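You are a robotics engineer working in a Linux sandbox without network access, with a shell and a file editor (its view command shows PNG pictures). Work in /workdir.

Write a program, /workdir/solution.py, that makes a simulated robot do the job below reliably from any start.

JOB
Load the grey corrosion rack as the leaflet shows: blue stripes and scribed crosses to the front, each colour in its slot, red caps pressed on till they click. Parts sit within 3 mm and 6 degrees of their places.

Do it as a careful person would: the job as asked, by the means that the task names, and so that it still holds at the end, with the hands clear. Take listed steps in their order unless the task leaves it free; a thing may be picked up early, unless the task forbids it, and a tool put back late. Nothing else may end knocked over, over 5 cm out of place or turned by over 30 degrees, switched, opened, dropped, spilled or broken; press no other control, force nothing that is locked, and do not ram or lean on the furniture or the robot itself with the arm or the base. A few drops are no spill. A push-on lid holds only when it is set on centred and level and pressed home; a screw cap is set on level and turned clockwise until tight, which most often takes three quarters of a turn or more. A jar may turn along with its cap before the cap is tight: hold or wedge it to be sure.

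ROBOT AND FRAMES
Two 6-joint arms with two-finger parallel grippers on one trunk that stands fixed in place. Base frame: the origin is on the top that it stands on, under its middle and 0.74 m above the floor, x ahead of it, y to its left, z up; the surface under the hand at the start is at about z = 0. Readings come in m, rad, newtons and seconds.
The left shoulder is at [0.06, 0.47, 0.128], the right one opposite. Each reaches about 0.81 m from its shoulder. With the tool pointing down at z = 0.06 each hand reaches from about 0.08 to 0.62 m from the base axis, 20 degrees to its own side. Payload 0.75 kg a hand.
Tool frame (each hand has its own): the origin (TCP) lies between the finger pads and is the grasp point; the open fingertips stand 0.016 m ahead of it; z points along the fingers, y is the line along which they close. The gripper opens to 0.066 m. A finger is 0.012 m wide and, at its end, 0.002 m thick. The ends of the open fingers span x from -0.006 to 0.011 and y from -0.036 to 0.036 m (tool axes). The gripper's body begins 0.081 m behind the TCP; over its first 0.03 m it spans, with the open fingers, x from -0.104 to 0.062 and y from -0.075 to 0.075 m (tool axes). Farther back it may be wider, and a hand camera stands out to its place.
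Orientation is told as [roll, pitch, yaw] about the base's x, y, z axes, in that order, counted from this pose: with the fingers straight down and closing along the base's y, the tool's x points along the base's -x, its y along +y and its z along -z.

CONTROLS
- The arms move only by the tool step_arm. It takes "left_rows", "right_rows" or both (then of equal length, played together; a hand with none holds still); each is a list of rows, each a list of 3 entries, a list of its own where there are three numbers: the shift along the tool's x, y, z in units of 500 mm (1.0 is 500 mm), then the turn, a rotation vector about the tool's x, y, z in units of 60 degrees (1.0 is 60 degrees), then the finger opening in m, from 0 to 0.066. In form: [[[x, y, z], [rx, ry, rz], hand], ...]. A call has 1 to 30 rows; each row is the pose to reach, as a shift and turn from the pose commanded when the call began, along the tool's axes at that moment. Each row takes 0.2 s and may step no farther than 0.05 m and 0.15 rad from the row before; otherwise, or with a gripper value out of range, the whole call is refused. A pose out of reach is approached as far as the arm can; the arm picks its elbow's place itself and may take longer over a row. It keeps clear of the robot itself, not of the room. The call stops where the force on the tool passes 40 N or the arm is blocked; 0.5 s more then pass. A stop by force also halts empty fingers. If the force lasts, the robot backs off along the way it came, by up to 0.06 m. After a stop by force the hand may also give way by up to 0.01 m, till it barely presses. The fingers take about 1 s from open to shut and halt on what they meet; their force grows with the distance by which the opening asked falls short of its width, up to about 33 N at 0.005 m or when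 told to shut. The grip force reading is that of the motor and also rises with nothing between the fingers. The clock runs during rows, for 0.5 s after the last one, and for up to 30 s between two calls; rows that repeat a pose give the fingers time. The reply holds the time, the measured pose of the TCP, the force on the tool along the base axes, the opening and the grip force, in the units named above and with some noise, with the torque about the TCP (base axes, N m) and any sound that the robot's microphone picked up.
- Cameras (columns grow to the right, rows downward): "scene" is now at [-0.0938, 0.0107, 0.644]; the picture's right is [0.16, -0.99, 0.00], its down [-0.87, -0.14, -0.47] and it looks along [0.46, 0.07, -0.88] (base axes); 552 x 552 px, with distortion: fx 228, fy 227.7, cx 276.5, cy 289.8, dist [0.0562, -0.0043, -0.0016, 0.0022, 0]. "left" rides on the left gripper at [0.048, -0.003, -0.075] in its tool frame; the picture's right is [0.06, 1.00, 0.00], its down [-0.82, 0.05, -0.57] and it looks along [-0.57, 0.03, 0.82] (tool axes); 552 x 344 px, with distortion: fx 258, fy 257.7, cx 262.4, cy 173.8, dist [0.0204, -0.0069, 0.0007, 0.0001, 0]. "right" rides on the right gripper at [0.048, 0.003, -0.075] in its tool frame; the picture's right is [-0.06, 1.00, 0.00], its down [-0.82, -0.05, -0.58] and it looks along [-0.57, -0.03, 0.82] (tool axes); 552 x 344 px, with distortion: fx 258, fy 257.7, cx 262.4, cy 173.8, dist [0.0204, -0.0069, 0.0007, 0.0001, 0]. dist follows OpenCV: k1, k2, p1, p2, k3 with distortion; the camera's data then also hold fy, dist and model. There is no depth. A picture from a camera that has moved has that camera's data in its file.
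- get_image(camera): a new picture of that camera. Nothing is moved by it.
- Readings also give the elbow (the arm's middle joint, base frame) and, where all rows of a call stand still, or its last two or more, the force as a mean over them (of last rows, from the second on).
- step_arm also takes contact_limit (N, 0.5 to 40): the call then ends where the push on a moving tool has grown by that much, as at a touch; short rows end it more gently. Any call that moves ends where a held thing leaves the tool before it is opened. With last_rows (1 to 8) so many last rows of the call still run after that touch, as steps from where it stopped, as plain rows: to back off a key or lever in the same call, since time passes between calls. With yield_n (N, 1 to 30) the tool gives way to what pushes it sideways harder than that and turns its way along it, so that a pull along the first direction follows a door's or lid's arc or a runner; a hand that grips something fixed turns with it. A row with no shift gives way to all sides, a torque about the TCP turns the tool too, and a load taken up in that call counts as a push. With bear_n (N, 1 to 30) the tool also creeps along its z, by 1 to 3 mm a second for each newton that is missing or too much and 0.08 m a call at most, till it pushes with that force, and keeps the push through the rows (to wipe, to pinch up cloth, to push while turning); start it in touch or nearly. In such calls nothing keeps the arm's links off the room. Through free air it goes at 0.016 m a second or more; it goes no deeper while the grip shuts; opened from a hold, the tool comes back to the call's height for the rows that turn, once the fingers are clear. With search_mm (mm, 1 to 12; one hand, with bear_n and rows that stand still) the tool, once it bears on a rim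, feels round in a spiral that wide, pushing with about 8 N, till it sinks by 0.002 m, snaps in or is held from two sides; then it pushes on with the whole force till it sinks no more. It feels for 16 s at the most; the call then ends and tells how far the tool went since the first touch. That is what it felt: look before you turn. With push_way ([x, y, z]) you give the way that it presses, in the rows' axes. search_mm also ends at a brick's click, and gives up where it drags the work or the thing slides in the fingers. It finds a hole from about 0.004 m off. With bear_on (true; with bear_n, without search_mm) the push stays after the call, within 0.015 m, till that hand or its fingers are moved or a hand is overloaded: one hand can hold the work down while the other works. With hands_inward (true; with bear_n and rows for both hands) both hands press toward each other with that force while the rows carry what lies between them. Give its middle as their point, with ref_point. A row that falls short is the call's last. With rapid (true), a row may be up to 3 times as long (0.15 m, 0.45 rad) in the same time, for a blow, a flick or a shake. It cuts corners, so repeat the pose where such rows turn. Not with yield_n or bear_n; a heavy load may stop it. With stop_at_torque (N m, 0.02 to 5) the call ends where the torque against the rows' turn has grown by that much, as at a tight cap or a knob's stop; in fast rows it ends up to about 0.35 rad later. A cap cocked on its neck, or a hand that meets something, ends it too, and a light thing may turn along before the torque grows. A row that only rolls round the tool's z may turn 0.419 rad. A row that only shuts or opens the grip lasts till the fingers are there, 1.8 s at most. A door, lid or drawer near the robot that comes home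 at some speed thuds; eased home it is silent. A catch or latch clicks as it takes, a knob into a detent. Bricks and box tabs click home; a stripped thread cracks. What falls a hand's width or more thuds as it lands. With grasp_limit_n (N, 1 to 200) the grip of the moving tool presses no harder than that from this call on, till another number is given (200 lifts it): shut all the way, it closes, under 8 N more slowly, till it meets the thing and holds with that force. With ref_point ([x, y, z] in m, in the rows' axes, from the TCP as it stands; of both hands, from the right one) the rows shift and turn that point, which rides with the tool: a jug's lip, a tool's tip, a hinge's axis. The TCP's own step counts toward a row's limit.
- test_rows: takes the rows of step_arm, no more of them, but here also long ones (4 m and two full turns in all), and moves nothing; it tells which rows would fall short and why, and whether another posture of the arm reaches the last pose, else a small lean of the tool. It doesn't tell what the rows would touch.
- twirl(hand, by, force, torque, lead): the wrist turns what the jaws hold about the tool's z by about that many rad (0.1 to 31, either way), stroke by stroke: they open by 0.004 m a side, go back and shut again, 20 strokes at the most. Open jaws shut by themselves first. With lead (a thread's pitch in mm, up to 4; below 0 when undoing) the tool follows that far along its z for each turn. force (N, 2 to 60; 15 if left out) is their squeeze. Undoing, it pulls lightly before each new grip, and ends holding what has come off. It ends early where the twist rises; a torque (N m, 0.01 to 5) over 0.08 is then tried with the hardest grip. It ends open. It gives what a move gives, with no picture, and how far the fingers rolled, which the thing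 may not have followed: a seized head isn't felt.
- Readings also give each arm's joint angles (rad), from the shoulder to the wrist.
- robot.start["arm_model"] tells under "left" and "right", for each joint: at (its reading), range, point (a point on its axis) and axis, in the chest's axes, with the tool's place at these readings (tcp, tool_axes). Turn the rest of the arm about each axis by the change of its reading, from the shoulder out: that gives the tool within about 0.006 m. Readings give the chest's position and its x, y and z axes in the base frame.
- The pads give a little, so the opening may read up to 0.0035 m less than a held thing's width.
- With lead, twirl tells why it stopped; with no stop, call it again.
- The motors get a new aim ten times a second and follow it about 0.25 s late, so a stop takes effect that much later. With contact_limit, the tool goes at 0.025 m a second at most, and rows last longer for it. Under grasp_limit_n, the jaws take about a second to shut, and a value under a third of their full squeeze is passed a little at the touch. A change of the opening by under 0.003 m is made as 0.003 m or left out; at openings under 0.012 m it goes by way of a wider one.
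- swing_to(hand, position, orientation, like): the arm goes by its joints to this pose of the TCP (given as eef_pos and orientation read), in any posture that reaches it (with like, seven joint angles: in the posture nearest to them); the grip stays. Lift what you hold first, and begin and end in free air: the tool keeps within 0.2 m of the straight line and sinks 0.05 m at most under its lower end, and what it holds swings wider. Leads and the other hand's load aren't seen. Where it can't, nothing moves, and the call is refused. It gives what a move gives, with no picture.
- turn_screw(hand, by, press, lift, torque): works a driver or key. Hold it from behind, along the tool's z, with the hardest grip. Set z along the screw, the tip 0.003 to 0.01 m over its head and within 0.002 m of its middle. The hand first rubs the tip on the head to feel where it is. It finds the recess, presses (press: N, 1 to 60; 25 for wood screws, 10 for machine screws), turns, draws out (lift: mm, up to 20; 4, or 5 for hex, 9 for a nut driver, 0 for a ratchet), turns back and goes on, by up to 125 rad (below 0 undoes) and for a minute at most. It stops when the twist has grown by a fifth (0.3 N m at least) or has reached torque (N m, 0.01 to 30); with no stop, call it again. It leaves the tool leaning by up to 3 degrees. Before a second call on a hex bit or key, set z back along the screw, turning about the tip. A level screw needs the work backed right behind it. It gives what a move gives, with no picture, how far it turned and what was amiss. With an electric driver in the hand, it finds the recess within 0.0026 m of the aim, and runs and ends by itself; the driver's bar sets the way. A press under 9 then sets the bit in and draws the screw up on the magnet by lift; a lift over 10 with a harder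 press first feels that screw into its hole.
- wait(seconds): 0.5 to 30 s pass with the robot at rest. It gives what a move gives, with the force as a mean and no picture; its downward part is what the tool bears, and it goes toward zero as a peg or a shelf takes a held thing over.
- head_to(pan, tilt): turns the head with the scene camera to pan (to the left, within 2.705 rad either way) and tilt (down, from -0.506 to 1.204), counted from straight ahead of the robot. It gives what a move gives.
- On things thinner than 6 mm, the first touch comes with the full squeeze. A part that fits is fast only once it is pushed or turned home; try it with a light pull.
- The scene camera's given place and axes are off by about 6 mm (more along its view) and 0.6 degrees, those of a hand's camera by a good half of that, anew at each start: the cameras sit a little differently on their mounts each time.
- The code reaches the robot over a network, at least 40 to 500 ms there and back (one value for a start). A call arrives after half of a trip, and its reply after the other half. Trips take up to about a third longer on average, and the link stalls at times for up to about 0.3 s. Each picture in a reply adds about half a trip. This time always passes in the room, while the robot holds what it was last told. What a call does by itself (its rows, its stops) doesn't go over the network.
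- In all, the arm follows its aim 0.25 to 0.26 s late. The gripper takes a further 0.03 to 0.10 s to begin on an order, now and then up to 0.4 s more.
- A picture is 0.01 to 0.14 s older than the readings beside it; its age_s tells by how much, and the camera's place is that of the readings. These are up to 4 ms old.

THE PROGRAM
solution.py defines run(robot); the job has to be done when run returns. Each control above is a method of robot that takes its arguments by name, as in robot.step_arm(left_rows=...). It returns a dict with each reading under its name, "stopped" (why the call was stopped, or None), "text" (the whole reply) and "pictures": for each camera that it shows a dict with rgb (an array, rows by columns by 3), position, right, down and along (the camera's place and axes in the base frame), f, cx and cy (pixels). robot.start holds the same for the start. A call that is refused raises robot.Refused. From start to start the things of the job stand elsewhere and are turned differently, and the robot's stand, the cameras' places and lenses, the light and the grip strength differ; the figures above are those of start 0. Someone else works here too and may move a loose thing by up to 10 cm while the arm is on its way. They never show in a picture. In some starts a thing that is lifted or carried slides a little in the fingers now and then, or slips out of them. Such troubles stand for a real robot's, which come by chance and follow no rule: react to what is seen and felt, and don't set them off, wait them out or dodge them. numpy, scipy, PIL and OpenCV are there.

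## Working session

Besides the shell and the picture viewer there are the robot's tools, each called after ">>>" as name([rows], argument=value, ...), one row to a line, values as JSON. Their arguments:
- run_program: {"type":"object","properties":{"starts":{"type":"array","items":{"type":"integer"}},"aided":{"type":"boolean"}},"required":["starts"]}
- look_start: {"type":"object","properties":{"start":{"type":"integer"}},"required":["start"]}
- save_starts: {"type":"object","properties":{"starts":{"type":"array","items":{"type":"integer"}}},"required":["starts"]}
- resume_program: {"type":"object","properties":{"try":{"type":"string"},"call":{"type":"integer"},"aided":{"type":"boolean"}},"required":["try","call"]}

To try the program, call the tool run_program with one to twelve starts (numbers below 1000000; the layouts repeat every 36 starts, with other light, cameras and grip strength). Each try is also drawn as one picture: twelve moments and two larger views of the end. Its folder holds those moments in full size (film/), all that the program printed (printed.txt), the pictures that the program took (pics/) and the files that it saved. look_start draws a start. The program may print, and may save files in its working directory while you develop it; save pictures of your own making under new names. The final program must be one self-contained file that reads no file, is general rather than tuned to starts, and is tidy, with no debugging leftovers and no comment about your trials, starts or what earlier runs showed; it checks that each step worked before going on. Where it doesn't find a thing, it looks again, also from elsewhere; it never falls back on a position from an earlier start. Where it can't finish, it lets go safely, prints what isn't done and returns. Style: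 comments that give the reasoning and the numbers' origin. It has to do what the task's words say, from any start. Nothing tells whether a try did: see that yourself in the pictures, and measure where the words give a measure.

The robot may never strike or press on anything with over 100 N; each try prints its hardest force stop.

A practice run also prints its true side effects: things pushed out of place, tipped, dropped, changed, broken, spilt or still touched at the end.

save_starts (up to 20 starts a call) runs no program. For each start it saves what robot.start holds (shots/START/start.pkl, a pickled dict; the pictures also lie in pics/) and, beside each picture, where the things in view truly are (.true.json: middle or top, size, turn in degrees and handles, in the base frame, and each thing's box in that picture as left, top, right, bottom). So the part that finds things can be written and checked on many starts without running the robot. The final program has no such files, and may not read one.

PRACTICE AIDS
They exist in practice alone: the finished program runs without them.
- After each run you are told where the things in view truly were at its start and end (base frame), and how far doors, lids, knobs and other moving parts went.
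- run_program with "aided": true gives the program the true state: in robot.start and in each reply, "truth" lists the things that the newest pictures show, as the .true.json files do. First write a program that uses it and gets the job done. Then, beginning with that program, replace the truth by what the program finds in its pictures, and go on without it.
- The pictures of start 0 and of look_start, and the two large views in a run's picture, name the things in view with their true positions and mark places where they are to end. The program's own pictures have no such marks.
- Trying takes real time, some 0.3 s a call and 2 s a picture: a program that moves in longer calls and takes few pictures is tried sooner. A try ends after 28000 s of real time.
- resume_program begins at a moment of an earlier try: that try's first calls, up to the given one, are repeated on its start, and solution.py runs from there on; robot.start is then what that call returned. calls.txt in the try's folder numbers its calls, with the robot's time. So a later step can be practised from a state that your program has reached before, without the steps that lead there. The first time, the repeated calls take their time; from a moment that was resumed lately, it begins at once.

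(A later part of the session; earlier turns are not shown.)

>>> run_program(starts=[0,1,2,3,4,5,6,7,8,9,10,11], aided=true)

```text
start 0: the program ran to its end; ended at 8 s after 5 calls; force stops 0; side effects: none; picture: runs/008_start0/film.png
truly, at the start (base frame, m): slotted bar middle [0.429, 0.463, 0.011], turned -95.0 degrees; slotted bar middle [0.513, 0.424, 0.011], turned -92.0 degrees; scribed panel middle [0.277, 0.519, 0.051], turned -68.0 degrees; scribed panel middle [0.218, 0.496, 0.051], turned -68.0 degrees; scribed panel middle [0.322, 0.408, 0.051], turned -68.0 degrees; scribed panel middle [0.262, 0.384, 0.051], turned -68.0 degrees; scribed panel middle [0.344, 0.352, 0.051], turned -68.0 degrees; scribed panel middle [0.284, 0.328, 0.051], turned -68.0 degrees; scribed panel middle [0.299, 0.464, 0.051], turned -68.0 degrees; scribed panel middle [0.24, 0.44, 0.051], turned -68.0 degrees; rod sample middle [0.163, -0.244, 0.057], turned -95.0 degrees; measuring tube middle [0.328, -0.185, 0.06], turned -95.0 degrees; fog funnel middle [0.218, -0.155, 0.046], turned 176.0 degrees; rod sample middle [0.159, -0.294, 0.057], turned -95.0 degrees; measuring tube middle [0.32, -0.28, 0.06], turned -95.0 degrees; fog funnel middle [0.475, -0.324, 0.036], turned -47.0 degrees
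truly, at the end (base frame, m): slotted bar middle [0.429, 0.463, 0.011], turned -95.0 degrees; slotted bar middle [0.513, 0.424, 0.011], turned -92.0 degrees; scribed panel middle [0.277, 0.519, 0.051], turned -68.0 degrees; scribed panel middle [0.218, 0.496, 0.051], turned -68.0 degrees; scribed panel middle [0.322, 0.408, 0.051], turned -68.0 degrees; scribed panel middle [0.262, 0.384, 0.051], turned -68.0 degrees; scribed panel middle [0.344, 0.352, 0.051], turned -68.0 degrees; scribed panel middle [0.284, 0.328, 0.051], turned -68.0 degrees; scribed panel middle [0.299, 0.464, 0.051], turned -68.0 degrees; scribed panel middle [0.24, 0.44, 0.051], turned -68.0 degrees; rod sample middle [0.163, -0.244, 0.057], turned -95.0 degrees; measuring tube middle [0.328, -0.185, 0.06], turned -95.0 degrees; fog funnel middle [0.218, -0.155, 0.046], turned 176.0 degrees; rod sample middle [0.159, -0.294, 0.057], turned -95.0 degrees; measuring tube middle [0.32, -0.28, 0.06], turned -95.0 degrees; fog funnel middle [0.475, -0.324, 0.036], turned -47.0 degrees

start 1: the program ran to its end; ended at 7 s after 5 calls; force stops 0; side effects: none; picture: runs/008_start1/film.png
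truly, at the start (base frame, m): slotted bar middle [0.333, 0.36, 0.011], turned -113.0 degrees; slotted bar middle [0.476, 0.316, 0.011], turned -85.0 degrees; scribed panel middle [0.209, 0.295, 0.051], turned -92.0 degrees; scribed panel middle [0.145, 0.297, 0.051], turned -92.0 degrees; scribed panel middle [0.204, 0.175, 0.051], turned -92.0 degrees; scribed panel middle [0.14, 0.177, 0.051], turned -92.0 degrees; scribed panel middle [0.202, 0.115, 0.051], turned -92.0 degrees; scribed panel middle [0.138, 0.118, 0.051], turned -92.0 degrees; scribed panel middle [0.207, 0.235, 0.051], turned -92.0 degrees; scribed panel middle [0.143, 0.237, 0.051], turned -92.0 degrees; rod sample middle [0.23, -0.349, 0.057], turned -76.0 degrees; measuring tube middle [0.367, -0.239, 0.06], turned -76.0 degrees; fog funnel middle [0.519, -0.457, 0.036], turned -146.0 degrees; rod sample middle [0.243, -0.398, 0.057], turned -76.0 degrees; measuring tube middle [0.391, -0.332, 0.06], turned -76.0 degrees; fog funnel middle [0.488, -0.325, 0.036], turned 0.0 degrees
truly, at the end (base frame, m): slotted bar middle [0.333, 0.36, 0.011], turned -113.0 degrees; slotted bar middle [0.476, 0.316, 0.011], turned -85.0 degrees; scribed panel middle [0.209, 0.295, 0.051], turned -92.0 degrees; scribed panel middle [0.145, 0.297, 0.051], turned -92.0 degrees; scribed panel middle [0.204, 0.175, 0.051], turned -92.0 degrees; scribed panel middle [0.14, 0.177, 0.051], turned -92.0 degrees; scribed panel middle [0.202, 0.115, 0.051], turned -92.0 degrees; scribed panel middle [0.138, 0.118, 0.051], turned -92.0 degrees; scribed panel middle [0.207, 0.235, 0.051], turned -92.0 degrees; scribed panel middle [0.143, 0.237, 0.051], turned -92.0 degrees; rod sample middle [0.23, -0.349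, 0.057], turned -76.0 degrees; measuring tube middle [0.367, -0.239, 0.06], turned -76.0 degrees; fog funnel middle [0.519, -0.457, 0.036], turned -146.0 degrees; rod sample middle [0.243, -0.398, 0.057], turned -76.0 degrees; measuring tube middle [0.391, -0.332, 0.06], turned -76.0 degrees; fog funnel middle [0.488, -0.325, 0.036], turned 0.0 degrees

start 2: the program ran to its end; ended at 8 s after 5 calls; force stops 0; side effects: none; picture: runs/008_start2/film.png
truly, at the start (base frame, m): slotted bar middle [0.379, 0.317, 0.011], turned -94.0 degrees; slotted bar middle [0.45, 0.267, 0.011], turned -85.0 degrees; scribed panel middle [0.283, 0.391, 0.051], turned -100.0 degrees; scribed panel middle [0.219, 0.401, 0.051], turned -100.0 degrees; scribed panel middle [0.262, 0.272, 0.051], turned -100.0 degrees; scribed panel middle [0.199, 0.283, 0.051], turned -100.0 degrees; scribed panel middle [0.252, 0.213, 0.051], turned -100.0 degrees; scribed panel middle [0.189, 0.224, 0.051], turned -100.0 degrees; scribed panel middle [0.272, 0.331, 0.051], turned -100.0 degrees; scribed panel middle [0.209, 0.342, 0.051], turned -100.0 degrees; rod sample middle [0.207, -0.365, 0.057], turned -88.0 degrees; measuring tube middle [0.364, -0.286, 0.06], turned -88.0 degrees; fog funnel middle [0.563, -0.315, 0.036], turned 74.0 degrees; rod sample middle [0.209, -0.415, 0.057], turned -88.0 degrees; measuring tube middle [0.367, -0.382, 0.06], turned -88.0 degrees; fog funnel middle [0.283, -0.539, 0.036], turned 76.0 degrees
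truly, at the end (base frame, m): slotted bar middle [0.379, 0.317, 0.011], turned -94.0 degrees; slotted bar middle [0.45, 0.267, 0.011], turned -85.0 degrees; scribed panel middle [0.283, 0.391, 0.051], turned -100.0 degrees; scribed panel middle [0.219, 0.401, 0.051], turned -100.0 degrees; scribed panel middle [0.262, 0.272, 0.051], turned -100.0 degrees; scribed panel middle [0.199, 0.283, 0.051], turned -100.0 degrees; scribed panel middle [0.252, 0.213, 0.051], turned -100.0 degrees; scribed panel middle [0.189, 0.224, 0.051], turned -100.0 degrees; scribed panel middle [0.272, 0.331, 0.051], turned -100.0 degrees; scribed panel middle [0.209, 0.342, 0.051], turned -100.0 degrees; rod sample middle [0.207, -0.365, 0.057], turned -88.0 degrees; measuring tube middle [0.364, -0.286, 0.06], turned -88.0 degrees; fog funnel middle [0.563, -0.315, 0.036], turned 74.0 degrees; rod sample middle [0.209, -0.415, 0.057], turned -88.0 degrees; measuring tube middle [0.367, -0.382, 0.06], turned -88.0 degrees; fog funnel middle [0.283, -0.539, 0.036], turned 76.0 degrees

start 3: the program ran to its end; ended at 8 s after 5 calls; force stops 0; side effects: none; picture: runs/008_start3/film.png
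truly, at the start (base frame, m): slotted bar middle [0.411, 0.228, 0.011], turned -87.0 degrees; slotted bar middle [0.507, 0.187, 0.011], turned -87.0 degrees; scribed panel middle [0.248, 0.299, 0.051], turned -69.0 degrees; scribed panel middle [0.188, 0.276, 0.051], turned -69.0 degrees; scribed panel middle [0.291, 0.187, 0.051], turned -69.0 degrees; scribed panel middle [0.231, 0.164, 0.051], turned -69.0 degrees; scribed panel middle [0.312, 0.131, 0.051], turned -69.0 degrees; scribed panel middle [0.253, 0.108, 0.051], turned -69.0 degrees; scribed panel middle [0.269, 0.243, 0.051], turned -69.0 degrees; scribed panel middle [0.209, 0.22, 0.051], turned -69.0 degrees; rod sample middle [0.337, -0.408, 0.057], turned -92.0 degrees; measuring tube middle [0.5, -0.342, 0.06], turned -92.0 degrees; fog funnel middle [0.204, -0.376, 0.036], turned -63.0 degrees; rod sample middle [0.335, -0.458, 0.057], turned -92.0 degrees; measuring tube middle [0.496, -0.438, 0.06], turned -92.0 degrees; fog funnel middle [0.259, -0.582, 0.036], turned -12.0 degrees
truly, at the end (base frame, m): slotted bar middle [0.411, 0.228, 0.011], turned -87.0 degrees; slotted bar middle [0.507, 0.187, 0.011], turned -87.0 degrees; scribed panel middle [0.248, 0.299, 0.051], turned -69.0 degrees; scribed panel middle [0.188, 0.276, 0.051], turned -69.0 degrees; scribed panel middle [0.291, 0.187, 0.051], turned -69.0 degrees; scribed panel middle [0.231, 0.164, 0.051], turned -69.0 degrees; scribed panel middle [0.312, 0.131, 0.051], turned -69.0 degrees; scribed panel middle [0.253, 0.108, 0.051], turned -69.0 degrees; scribed panel middle [0.269, 0.243, 0.051], turned -69.0 degrees; scribed panel middle [0.209, 0.22, 0.051], turned -69.0 degrees; rod sample middle [0.337, -0.408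, 0.057], turned -92.0 degrees; measuring tube middle [0.5, -0.342, 0.06], turned -92.0 degrees; fog funnel middle [0.204, -0.376, 0.036], turned -63.0 degrees; rod sample middle [0.335, -0.458, 0.057], turned -92.0 degrees; measuring tube middle [0.496, -0.438, 0.06], turned -92.0 degrees; fog funnel middle [0.259, -0.582, 0.036], turned -12.0 degrees

start 4: the program ran to its end; ended at 8 s after 5 calls; force stops 0; side effects: none; picture: runs/008_start4/film.png
truly, at the start (base frame, m): slotted bar middle [0.403, 0.31, 0.011], turned -101.0 degrees; slotted bar middle [0.516, 0.22, 0.011], turned -75.0 degrees; scribed panel middle [0.311, 0.342, 0.051], turned -86.0 degrees; scribed panel middle [0.247, 0.337, 0.051], turned -86.0 degrees; scribed panel middle [0.319, 0.222, 0.051], turned -86.0 degrees; scribed panel middle [0.255, 0.217, 0.051], turned -86.0 degrees; scribed panel middle [0.324, 0.162, 0.051], turned -86.0 degrees; scribed panel middle [0.26, 0.157, 0.051], turned -86.0 degrees; scribed panel middle [0.315, 0.282, 0.051], turned -86.0 degrees; scribed panel middle [0.251, 0.277, 0.051], turned -86.0 degrees; rod sample middle [0.291, -0.453, 0.057], turned -91.0 degrees; measuring tube middle [0.453, -0.384, 0.06], turned -91.0 degrees; fog funnel middle [0.201, -0.359, 0.036], turned -46.0 degrees; rod sample middle [0.29, -0.503, 0.057], turned -91.0 degrees; measuring tube middle [0.451, -0.48, 0.06], turned -91.0 degrees; fog funnel middle [0.462, -0.309, 0.036], turned 90.0 degrees
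truly, at the end (base frame, m): slotted bar middle [0.403, 0.31, 0.011], turned -101.0 degrees; slotted bar middle [0.516, 0.22, 0.011], turned -75.0 degrees; scribed panel middle [0.311, 0.342, 0.051], turned -86.0 degrees; scribed panel middle [0.247, 0.337, 0.051], turned -86.0 degrees; scribed panel middle [0.319, 0.222, 0.051], turned -86.0 degrees; scribed panel middle [0.255, 0.217, 0.051], turned -86.0 degrees; scribed panel middle [0.324, 0.162, 0.051], turned -86.0 degrees; scribed panel middle [0.26, 0.157, 0.051], turned -86.0 degrees; scribed panel middle [0.315, 0.282, 0.051], turned -86.0 degrees; scribed panel middle [0.251, 0.277, 0.051], turned -86.0 degrees; rod sample middle [0.291, -0.453, 0.057], turned -91.0 degrees; measuring tube middle [0.453, -0.384, 0.06], turned -91.0 degrees; fog funnel middle [0.201, -0.359, 0.036], turned -46.0 degrees; rod sample middle [0.29, -0.503, 0.057], turned -91.0 degrees; measuring tube middle [0.451, -0.48, 0.06], turned -91.0 degrees; fog funnel middle [0.462, -0.309, 0.036], turned 90.0 degrees

start 5: the program ran to its end; ended at 7 s after 5 calls; force stops 0; side effects: none; picture: runs/008_start5/film.png
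truly, at the start (base frame, m): slotted bar middle [0.428, 0.42, 0.011], turned -91.0 degrees; slotted bar middle [0.535, 0.496, 0.011], turned 66.0 degrees; scribed panel middle [0.356, 0.496, 0.051], turned -102.0 degrees; scribed panel middle [0.293, 0.509, 0.051], turned -102.0 degrees; scribed panel middle [0.331, 0.378, 0.051], turned -102.0 degrees; scribed panel middle [0.269, 0.391, 0.051], turned -102.0 degrees; scribed panel middle [0.319, 0.32, 0.051], turned -102.0 degrees; scribed panel middle [0.257, 0.333, 0.051], turned -102.0 degrees; scribed panel middle [0.343, 0.437, 0.051], turned -102.0 degrees; scribed panel middle [0.281, 0.45, 0.051], turned -102.0 degrees; rod sample middle [0.219, -0.224, 0.057], turned -95.0 degrees; measuring tube middle [0.385, -0.166, 0.06], turned -95.0 degrees; fog funnel middle [0.311, -0.405, 0.036], turned 118.0 degrees; rod sample middle [0.214, -0.274, 0.057], turned -95.0 degrees; measuring tube middle [0.376, -0.262, 0.06], turned -95.0 degrees; fog funnel middle [0.554, -0.24, 0.036], turned -39.0 degrees
truly, at the end (base frame, m): slotted bar middle [0.428, 0.42, 0.011], turned -91.0 degrees; slotted bar middle [0.535, 0.496, 0.011], turned 66.0 degrees; scribed panel middle [0.356, 0.496, 0.051], turned -102.0 degrees; scribed panel middle [0.293, 0.509, 0.051], turned -102.0 degrees; scribed panel middle [0.331, 0.378, 0.051], turned -102.0 degrees; scribed panel middle [0.269, 0.391, 0.051], turned -102.0 degrees; scribed panel middle [0.319, 0.32, 0.051], turned -102.0 degrees; scribed panel middle [0.257, 0.333, 0.051], turned -102.0 degrees; scribed panel middle [0.343, 0.437, 0.051], turned -102.0 degrees; scribed panel middle [0.281, 0.45, 0.051], turned -102.0 degrees; rod sample middle [0.219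, -0.224, 0.057], turned -95.0 degrees; measuring tube middle [0.385, -0.166, 0.06], turned -95.0 degrees; fog funnel middle [0.311, -0.405, 0.036], turned 118.0 degrees; rod sample middle [0.214, -0.274, 0.057], turned -95.0 degrees; measuring tube middle [0.376, -0.262, 0.06], turned -95.0 degrees; fog funnel middle [0.554, -0.24, 0.036], turned -39.0 degrees

start 6: the program ran to its end; ended at 7 s after 5 calls; force stops 0; side effects: none; picture: runs/008_start6/film.png
truly, at the start (base frame, m): slotted bar middle [0.423, 0.413, 0.011], turned 90.0 degrees; slotted bar middle [0.506, 0.349, 0.011], turned -94.0 degrees; scribed panel middle [0.262, 0.411, 0.051], turned -64.0 degrees; scribed panel middle [0.204, 0.383, 0.051], turned -64.0 degrees; scribed panel middle [0.314, 0.303, 0.051], turned -64.0 degrees; scribed panel middle [0.256, 0.275, 0.051], turned -64.0 degrees; scribed panel middle [0.34, 0.249, 0.051], turned -64.0 degrees; scribed panel middle [0.283, 0.221, 0.051], turned -64.0 degrees; scribed panel middle [0.288, 0.357, 0.051], turned -64.0 degrees; scribed panel middle [0.23, 0.329, 0.051], turned -64.0 degrees; rod sample middle [0.28, -0.34, 0.057], turned -90.0 degrees; measuring tube middle [0.44, -0.267, 0.06], turned -90.0 degrees; fog funnel middle [0.348, -0.498, 0.036], turned 52.0 degrees; rod sample middle [0.28, -0.39, 0.057], turned -90.0 degrees; measuring tube middle [0.44, -0.363, 0.06], turned -90.0 degrees; fog funnel middle [0.152, -0.235, 0.036], turned -15.0 degrees
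truly, at the end (base frame, m): slotted bar middle [0.423, 0.413, 0.011], turned 90.0 degrees; slotted bar middle [0.506, 0.349, 0.011], turned -94.0 degrees; scribed panel middle [0.262, 0.411, 0.051], turned -64.0 degrees; scribed panel middle [0.204, 0.383, 0.051], turned -64.0 degrees; scribed panel middle [0.314, 0.303, 0.051], turned -64.0 degrees; scribed panel middle [0.256, 0.275, 0.051], turned -64.0 degrees; scribed panel middle [0.34, 0.249, 0.051], turned -64.0 degrees; scribed panel middle [0.283, 0.221, 0.051], turned -64.0 degrees; scribed panel middle [0.288, 0.357, 0.051], turned -64.0 degrees; scribed panel middle [0.23, 0.329, 0.051], turned -64.0 degrees; rod sample middle [0.28, -0.34, 0.057], turned -90.0 degrees; measuring tube middle [0.44, -0.267, 0.06], turned -90.0 degrees; fog funnel middle [0.348, -0.498, 0.036], turned 52.0 degrees; rod sample middle [0.28, -0.39, 0.057], turned -90.0 degrees; measuring tube middle [0.44, -0.363, 0.06], turned -90.0 degrees; fog funnel middle [0.152, -0.235, 0.036], turned -15.0 degrees

start 7: the program ran to its end; ended at 7 s after 5 calls; force stops 0; side effects: none; picture: runs/008_start7/film.png
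truly, at the start (base frame, m): slotted bar middle [0.424, 0.267, 0.011], turned -85.0 degrees; slotted bar middle [0.687, 0.153, 0.011], turned 116.0 degrees; scribed panel middle [0.24, 0.333, 0.051], turned -61.0 degrees; scribed panel middle [0.184, 0.302, 0.051], turned -61.0 degrees; scribed panel middle [0.298, 0.228, 0.051], turned -61.0 degrees; scribed panel middle [0.242, 0.197, 0.051], turned -61.0 degrees; scribed panel middle [0.327, 0.176, 0.051], turned -61.0 degrees; scribed panel middle [0.271, 0.145, 0.051], turned -61.0 degrees; scribed panel middle [0.269, 0.281, 0.051], turned -61.0 degrees; scribed panel middle [0.213, 0.25, 0.051], turned -61.0 degrees; rod sample middle [0.314, -0.457, 0.057], turned -87.0 degrees; measuring tube middle [0.471, -0.377, 0.06], turned -87.0 degrees; fog funnel middle [0.124, -0.271, 0.036], turned 104.0 degrees; rod sample middle [0.317, -0.507, 0.057], turned -87.0 degrees; measuring tube middle [0.475, -0.473, 0.06], turned -87.0 degrees; fog funnel middle [0.407, -0.391, 0.046], turned -54.0 degrees
truly, at the end (base frame, m): slotted bar middle [0.424, 0.267, 0.011], turned -85.0 degrees; slotted bar middle [0.687, 0.153, 0.011], turned 116.0 degrees; scribed panel middle [0.24, 0.333, 0.051], turned -61.0 degrees; scribed panel middle [0.184, 0.302, 0.051], turned -61.0 degrees; scribed panel middle [0.298, 0.228, 0.051], turned -61.0 degrees; scribed panel middle [0.242, 0.197, 0.051], turned -61.0 degrees; scribed panel middle [0.327, 0.176, 0.051], turned -61.0 degrees; scribed panel middle [0.271, 0.145, 0.051], turned -61.0 degrees; scribed panel middle [0.269, 0.281, 0.051], turned -61.0 degrees; scribed panel middle [0.213, 0.25, 0.051], turned -61.0 degrees; rod sample middle [0.314, -0.457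, 0.057], turned -87.0 degrees; measuring tube middle [0.471, -0.377, 0.06], turned -87.0 degrees; fog funnel middle [0.124, -0.271, 0.036], turned 104.0 degrees; rod sample middle [0.317, -0.507, 0.057], turned -87.0 degrees; measuring tube middle [0.475, -0.473, 0.06], turned -87.0 degrees; fog funnel middle [0.407, -0.391, 0.046], turned -54.0 degrees

start 8: the program ran to its end; ended at 7 s after 5 calls; force stops 0; side effects: none; picture: runs/008_start8/film.png
truly, at the start (base frame, m): slotted bar middle [0.41, 0.428, 0.011], turned -93.0 degrees; slotted bar middle [0.517, 0.342, 0.011], turned -94.0 degrees; scribed panel middle [0.341, 0.482, 0.051], turned -88.0 degrees; scribed panel middle [0.277, 0.48, 0.051], turned -88.0 degrees; scribed panel middle [0.346, 0.362, 0.051], turned -88.0 degrees; scribed panel middle [0.282, 0.36, 0.051], turned -88.0 degrees; scribed panel middle [0.348, 0.302, 0.051], turned -88.0 degrees; scribed panel middle [0.284, 0.3, 0.051], turned -88.0 degrees; scribed panel middle [0.343, 0.422, 0.051], turned -88.0 degrees; scribed panel middle [0.279, 0.42, 0.051], turned -88.0 degrees; rod sample middle [0.307, -0.27, 0.057], turned -92.0 degrees; measuring tube middle [0.47, -0.203, 0.06], turned -92.0 degrees; fog funnel middle [0.157, -0.316, 0.036], turned -169.0 degrees; measuring tube middle [0.466, -0.299, 0.06], turned -92.0 degrees; fog funnel middle [0.371, -0.343, 0.046], turned 0.0 degrees; masking cap middle [0.28, -0.094, 0.008], turned 106.0 degrees
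truly, at the end (base frame, m): slotted bar middle [0.41, 0.428, 0.011], turned -93.0 degrees; slotted bar middle [0.517, 0.342, 0.011], turned -94.0 degrees; scribed panel middle [0.341, 0.482, 0.051], turned -88.0 degrees; scribed panel middle [0.277, 0.48, 0.051], turned -88.0 degrees; scribed panel middle [0.346, 0.362, 0.051], turned -88.0 degrees; scribed panel middle [0.282, 0.36, 0.051], turned -88.0 degrees; scribed panel middle [0.348, 0.302, 0.051], turned -88.0 degrees; scribed panel middle [0.284, 0.3, 0.051], turned -88.0 degrees; scribed panel middle [0.343, 0.422, 0.051], turned -88.0 degrees; scribed panel middle [0.279, 0.42, 0.051], turned -88.0 degrees; rod sample middle [0.307, -0.27, 0.057], turned -92.0 degrees; measuring tube middle [0.47, -0.203, 0.06], turned -92.0 degrees; fog funnel middle [0.157, -0.316, 0.036], turned -169.0 degrees; rod sample middle [0.305, -0.32, 0.057], turned -92.0 degrees; measuring tube middle [0.466, -0.299, 0.06], turned -92.0 degrees; fog funnel middle [0.371, -0.343, 0.046], turned 0.0 degrees

start 9: the program ran to its end; ended at 6 s after 5 calls; force stops 0; side effects: none; picture: runs/008_start9/film.png
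truly, at the start (base frame, m): slotted bar middle [0.183, 0.256, 0.011], turned 70.0 degrees; slotted bar middle [0.467, 0.271, 0.011], turned 85.0 degrees; scribed panel middle [0.399, 0.352, 0.051], turned -98.0 degrees; scribed panel middle [0.335, 0.361, 0.051], turned -98.0 degrees; scribed panel middle [0.382, 0.233, 0.051], turned -98.0 degrees; scribed panel middle [0.319, 0.242, 0.051], turned -98.0 degrees; scribed panel middle [0.374, 0.174, 0.051], turned -98.0 degrees; scribed panel middle [0.311, 0.182, 0.051], turned -98.0 degrees; scribed panel middle [0.391, 0.293, 0.051], turned -98.0 degrees; scribed panel middle [0.327, 0.301, 0.051], turned -98.0 degrees; rod sample middle [0.242, -0.515, 0.057], turned -65.0 degrees; measuring tube middle [0.356, -0.381, 0.06], turned -65.0 degrees; fog funnel middle [0.159, -0.093, 0.036], turned -74.0 degrees; rod sample middle [0.263, -0.56, 0.057], turned -65.0 degrees; measuring tube middle [0.397, -0.468, 0.06], turned -65.0 degrees; fog funnel middle [0.537, -0.323, 0.036], turned 82.0 degrees
truly, at the end (base frame, m): slotted bar middle [0.183, 0.256, 0.011], turned 70.0 degrees; slotted bar middle [0.467, 0.271, 0.011], turned 85.0 degrees; scribed panel middle [0.399, 0.352, 0.051], turned -98.0 degrees; scribed panel middle [0.335, 0.361, 0.051], turned -98.0 degrees; scribed panel middle [0.382, 0.233, 0.051], turned -98.0 degrees; scribed panel middle [0.319, 0.242, 0.051], turned -98.0 degrees; scribed panel middle [0.374, 0.174, 0.051], turned -98.0 degrees; scribed panel middle [0.311, 0.182, 0.051], turned -98.0 degrees; scribed panel middle [0.391, 0.293, 0.051], turned -98.0 degrees; scribed panel middle [0.327, 0.301, 0.051], turned -98.0 degrees; rod sample middle [0.242, -0.515,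 0.057], turned -65.0 degrees; measuring tube middle [0.356, -0.381, 0.06], turned -65.0 degrees; fog funnel middle [0.159, -0.093, 0.036], turned -74.0 degrees; rod sample middle [0.263, -0.56, 0.057], turned -65.0 degrees; measuring tube middle [0.397, -0.468, 0.06], turned -65.0 degrees; fog funnel middle [0.537, -0.323, 0.036], turned 82.0 degrees

start 10: the program ran to its end; ended at 5 s after 5 calls; force stops 0; side effects: none; picture: runs/008_start10/film.png
truly, at the start (base frame, m): slotted bar middle [0.416, 0.419, 0.011], turned -91.0 degrees; slotted bar middle [0.488, 0.468, 0.011], turned -98.0 degrees; scribed panel middle [0.325, 0.507, 0.051], turned -113.0 degrees; scribed panel middle [0.266, 0.532, 0.051], turned -113.0 degrees; scribed panel middle [0.278, 0.397, 0.051], turned -113.0 degrees; scribed panel middle [0.219, 0.422, 0.051], turned -113.0 degrees; scribed panel middle [0.254, 0.342, 0.051], turned -113.0 degrees; scribed panel middle [0.195, 0.367, 0.051], turned -113.0 degrees; scribed panel middle [0.301, 0.452, 0.051], turned -113.0 degrees; scribed panel middle [0.242, 0.477, 0.051], turned -113.0 degrees; rod sample middle [0.288, -0.231, 0.057], turned -88.0 degrees; measuring tube middle [0.444, -0.151, 0.06], turned -88.0 degrees; fog funnel middle [0.125, -0.283, 0.036], turned 87.0 degrees; rod sample middle [0.29, -0.281, 0.057], turned -88.0 degrees; measuring tube middle [0.449, -0.247, 0.06], turned -88.0 degrees; fog funnel middle [0.554, -0.236, 0.036], turned 58.0 degrees
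truly, at the end (base frame, m): slotted bar middle [0.416, 0.419, 0.011], turned -91.0 degrees; slotted bar middle [0.488, 0.468, 0.011], turned -98.0 degrees; scribed panel middle [0.325, 0.507, 0.051], turned -113.0 degrees; scribed panel middle [0.266, 0.532, 0.051], turned -113.0 degrees; scribed panel middle [0.278, 0.397, 0.051], turned -113.0 degrees; scribed panel middle [0.219, 0.422, 0.051], turned -113.0 degrees; scribed panel middle [0.254, 0.342, 0.051], turned -113.0 degrees; scribed panel middle [0.195, 0.367, 0.051], turned -113.0 degrees; scribed panel middle [0.301, 0.452, 0.051], turned -113.0 degrees; scribed panel middle [0.242, 0.477, 0.051], turned -113.0 degrees; rod sample middle [0.288, -0.231, 0.057], turned -88.0 degrees; measuring tube middle [0.444, -0.151, 0.06], turned -88.0 degrees; fog funnel middle [0.125, -0.283, 0.036], turned 87.0 degrees; rod sample middle [0.29, -0.281, 0.057], turned -88.0 degrees; measuring tube middle [0.449, -0.247, 0.06], turned -88.0 degrees; fog funnel middle [0.554, -0.236, 0.036], turned 58.0 degrees

start 11: the program ran to its end; ended at 7 s after 5 calls; force stops 0; side effects: none; picture: runs/008_start11/film.png
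truly, at the start (base frame, m): slotted bar middle [0.372, 0.256, 0.011], turned -88.0 degrees; slotted bar middle [0.485, 0.232, 0.011], turned -98.0 degrees; scribed panel middle [0.241, 0.28, 0.051], turned -110.0 degrees; scribed panel middle [0.181, 0.301, 0.051], turned -110.0 degrees; scribed panel middle [0.2, 0.167, 0.051], turned -110.0 degrees; scribed panel middle [0.14, 0.189, 0.051], turned -110.0 degrees; scribed panel middle [0.18, 0.11, 0.051], turned -110.0 degrees; scribed panel middle [0.12, 0.132, 0.051], turned -110.0 degrees; scribed panel middle [0.221, 0.223, 0.051], turned -110.0 degrees; scribed panel middle [0.161, 0.245, 0.051], turned -110.0 degrees; rod sample middle [0.259, -0.435, 0.057], turned -89.0 degrees; measuring tube middle [0.418, -0.358, 0.06], turned -89.0 degrees; fog funnel middle [0.448, -0.568, 0.036], turned -96.0 degrees; rod sample middle [0.261, -0.485, 0.057], turned -89.0 degrees; measuring tube middle [0.42, -0.454, 0.06], turned -89.0 degrees; fog funnel middle [0.633, -0.297, 0.036], turned 114.0 degrees
truly, at the end (base frame, m): slotted bar middle [0.372, 0.256, 0.011], turned -88.0 degrees; slotted bar middle [0.485, 0.232, 0.011], turned -98.0 degrees; scribed panel middle [0.241, 0.28, 0.051], turned -110.0 degrees; scribed panel middle [0.181, 0.301, 0.051], turned -110.0 degrees; scribed panel middle [0.2, 0.167, 0.051], turned -110.0 degrees; scribed panel middle [0.14, 0.189, 0.051], turned -110.0 degrees; scribed panel middle [0.18, 0.11, 0.051], turned -110.0 degrees; scribed panel middle [0.12, 0.132, 0.051], turned -110.0 degrees; scribed panel middle [0.221, 0.223, 0.051], turned -110.0 degrees; scribed panel middle [0.161, 0.245, 0.051], turned -110.0 degrees; rod sample middle [0.259, -0.435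, 0.057], turned -89.0 degrees; measuring tube middle [0.418, -0.358, 0.06], turned -89.0 degrees; fog funnel middle [0.448, -0.568, 0.036], turned -96.0 degrees; rod sample middle [0.261, -0.485, 0.057], turned -89.0 degrees; measuring tube middle [0.42, -0.454, 0.06], turned -89.0 degrees; fog funnel middle [0.633, -0.297, 0.036], turned 114.0 degrees
```

```bash
cd /workdir && ls -la && cat kin.py
```

```text
total 96
drwxr-xr-x  8 agent agent 4096 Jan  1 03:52 .
drwxr-xr-x 22 root  root  4096 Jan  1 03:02 ..
drwxr-xr-x  2 agent agent 4096 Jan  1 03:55 __pycache__
-rw-r--r--  1 agent agent 2200 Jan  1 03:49 bundle.py
-rw-r--r--  1 agent agent  252 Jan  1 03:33 crop.py
-rw-r--r--  1 agent agent  604 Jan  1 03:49 fit2.py
-rw-r--r--  1 agent agent  877 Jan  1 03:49 fit3.py
-rw-r--r--  1 agent agent 2251 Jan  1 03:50 fit4.py
-rw-r--r--  1 agent agent 1570 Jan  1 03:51 fit5.py
-rw-r--r--  1 agent agent 1082 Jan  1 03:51 fit6.py
-rw-r--r--  1 agent agent 2227 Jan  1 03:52 fit7.py
-rw-r--r--  1 agent agent 1442 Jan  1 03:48 fitrack.py
-rw-r--r--  1 agent agent 3788 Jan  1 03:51 gb.py
-rw-r--r--  1 agent agent 2758 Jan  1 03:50 kin.py
-rw-r--r--  1 agent agent  777 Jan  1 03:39 mont.py
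drwxr-xr-x  2 agent agent 4096 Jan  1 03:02 pics
drwxr-xr-x 19 agent agent 4096 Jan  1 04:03 runs
drwxr-xr-x 42 agent agent 4096 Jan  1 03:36 shots
-rw-r--r--  1 agent agent  323 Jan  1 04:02 solution.py
drwxr-xr-x  3 agent agent 4096 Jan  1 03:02 start0
drwxr-xr-x  2 agent agent 4096 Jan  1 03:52 v
-rw-r--r--  1 agent agent 6773 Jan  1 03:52 vis.py
import numpy as np
from scipy.spatial.transform import Rotation as Rot
R0=np.diag([-1.,1,-1])
def Rx(a): c,s=np.cos(a),np.sin(a); return np.array([[1,0,0],[0,c,-s],[0,s,c]])
def Ry(a): c,s=np.cos(a),np.sin(a); return np.array([[c,0,s],[0,1,0],[-s,0,c]])
def Rz(a): c,s=np.cos(a),np.sin(a); return np.array([[c,-s,0],[s,c,0],[0,0,1]])
def pose(R=np.eye(3),p=(0,0,0)):
    T=np.eye(4); T[:3,:3]=R; T[:3,3]=p; return T
def inv(T): return pose(T[:3,:3].T,-T[:3,:3].T@T[:3,3])
def rv(R): return Rot.from_matrix(R).as_rotvec()
def ex(v): return Rot.from_rotvec(v).as_matrix()
def rpy(R): return Rot.from_matrix(R@R0).as_euler('xyz')
def from_rpy(o): return Rot.from_euler('xyz',o).as_matrix()@R0
SIDE={'left':1,'right':-1}
def sgn(h): return np.array([-1,1,1,-1,1,-1.]) if h=='left' else np.ones(6)
def canon(h,q7): return np.array(q7)[[0,1,3,4,5,6]]*sgn(h)
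def uncanon(h,q): q=q*sgn(h); return [q[0],q[1],0.,q[2],q[3],q[4],q[5]]
def chain(h,q):
    S=np.array([.06,.47*SIDE[h],.128]); R1=Rz(q[0]); R2=R1@Ry(q[1]); E=S+R2@[.06,0,.3]
    R3=R2@Ry(q[2]); W=E+R3[:,2]*.3; R4=R3@Rz(q[3]); R5=R4@Ry(q[4]); R6=R5@Rz(q[5])
    T=pose(R6,W+R6[:,2]*.1998)
    return T,np.array([S,S,E,W,W,W]),np.array([R1[:,2],R2[:,1],R3[:,1],R3[:,2],R5[:,1],R6[:,2]])
def fk(h,q): return chain(h,q)[0]
def jac(h,q):
    T,P,A=chain(h,q); return np.vstack([np.cross(A,T[:3,3]-P).T,A.T])
LO=np.array([-3.054,-1.815,.035,-3.054,-1.8326,-3.054]); HI=np.array([3.054,1.2217,3.1067,3.054,2.199,3.054])
def ik(h,T):
    W=T[:3,3]-T[:3,2]*.1998-[.06,.47*SIDE[h],.128]
    r=np.hypot(W[0],W[1]); d=np.hypot(r,W[2]); a=np.hypot(.06,.3); b=.3; o=np.arctan2(.06,.3)
    c=(d*d-a*a-b*b)/(2*a*b)
    if abs(c)>1: return []
    e=np.arccos(c); q1=np.arctan2(W[1],W[0]); q2=np.arctan2(r,W[2])-np.arctan2(b*np.sin(e),a+b*np.cos(e))-o; q3=e+o
    M=(Rz(q1)@Ry(q2+q3)).T@T[:3,:3]; out=[]
    for s in (1,-1):
        q=np.array([q1,q2,q3,np.arctan2(s*M[1,2],s*M[0,2]),s*np.arccos(np.clip(M[2,2],-1,1)),np.arctan2(s*M[2,1],-s*M[2,0])])
        if (q>LO).all() and (q<HI).all(): out.append(q)
    return out
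def tool(p,yaw=0,tilt=0,spin=0):
    return pose(Rz(yaw)@Ry(-tilt)@R0@Rz(spin),p)
def gravity(h,q):
    T,P,A=chain(h,q); z=T[:3,2]; S,E,W=P[0],P[2],P[3]
    masses=[(.79,S+.68*(E-S),1),(.32,E+.35*(W-E),2),(.41,E+.84*(W-E),3),(.115,W+.047*z,4),(.85,W+.125*z-.017*T[:3,0],5)]
    tau=np.zeros(6)
    for m,c,j in masses: tau[:j+1]+=(np.cross(c-P[:j+1],[0,0,-9.81*m])*A[:j+1]).sum(1)
    return tau
def q_fine(h,r):
    q=canon(h,r[h+'_joint angles']); T=pose(from_rpy(r[h+'_orientation']),r[h+'_eef_pos'])
    F=fk(h,q); J=jac(h,q); e=np.r_[T[:3,3]-F[:3,3],rv(T[:3,:3]@F[:3,:3].T)]
    w=np.r_[[1/.0001]*3,[1/.0004]*3]
    return q+np.linalg.solve(J.T@(J*w[:,None]**2)+np.eye(6)/.0005**2,J.T@(e*w**2))
```

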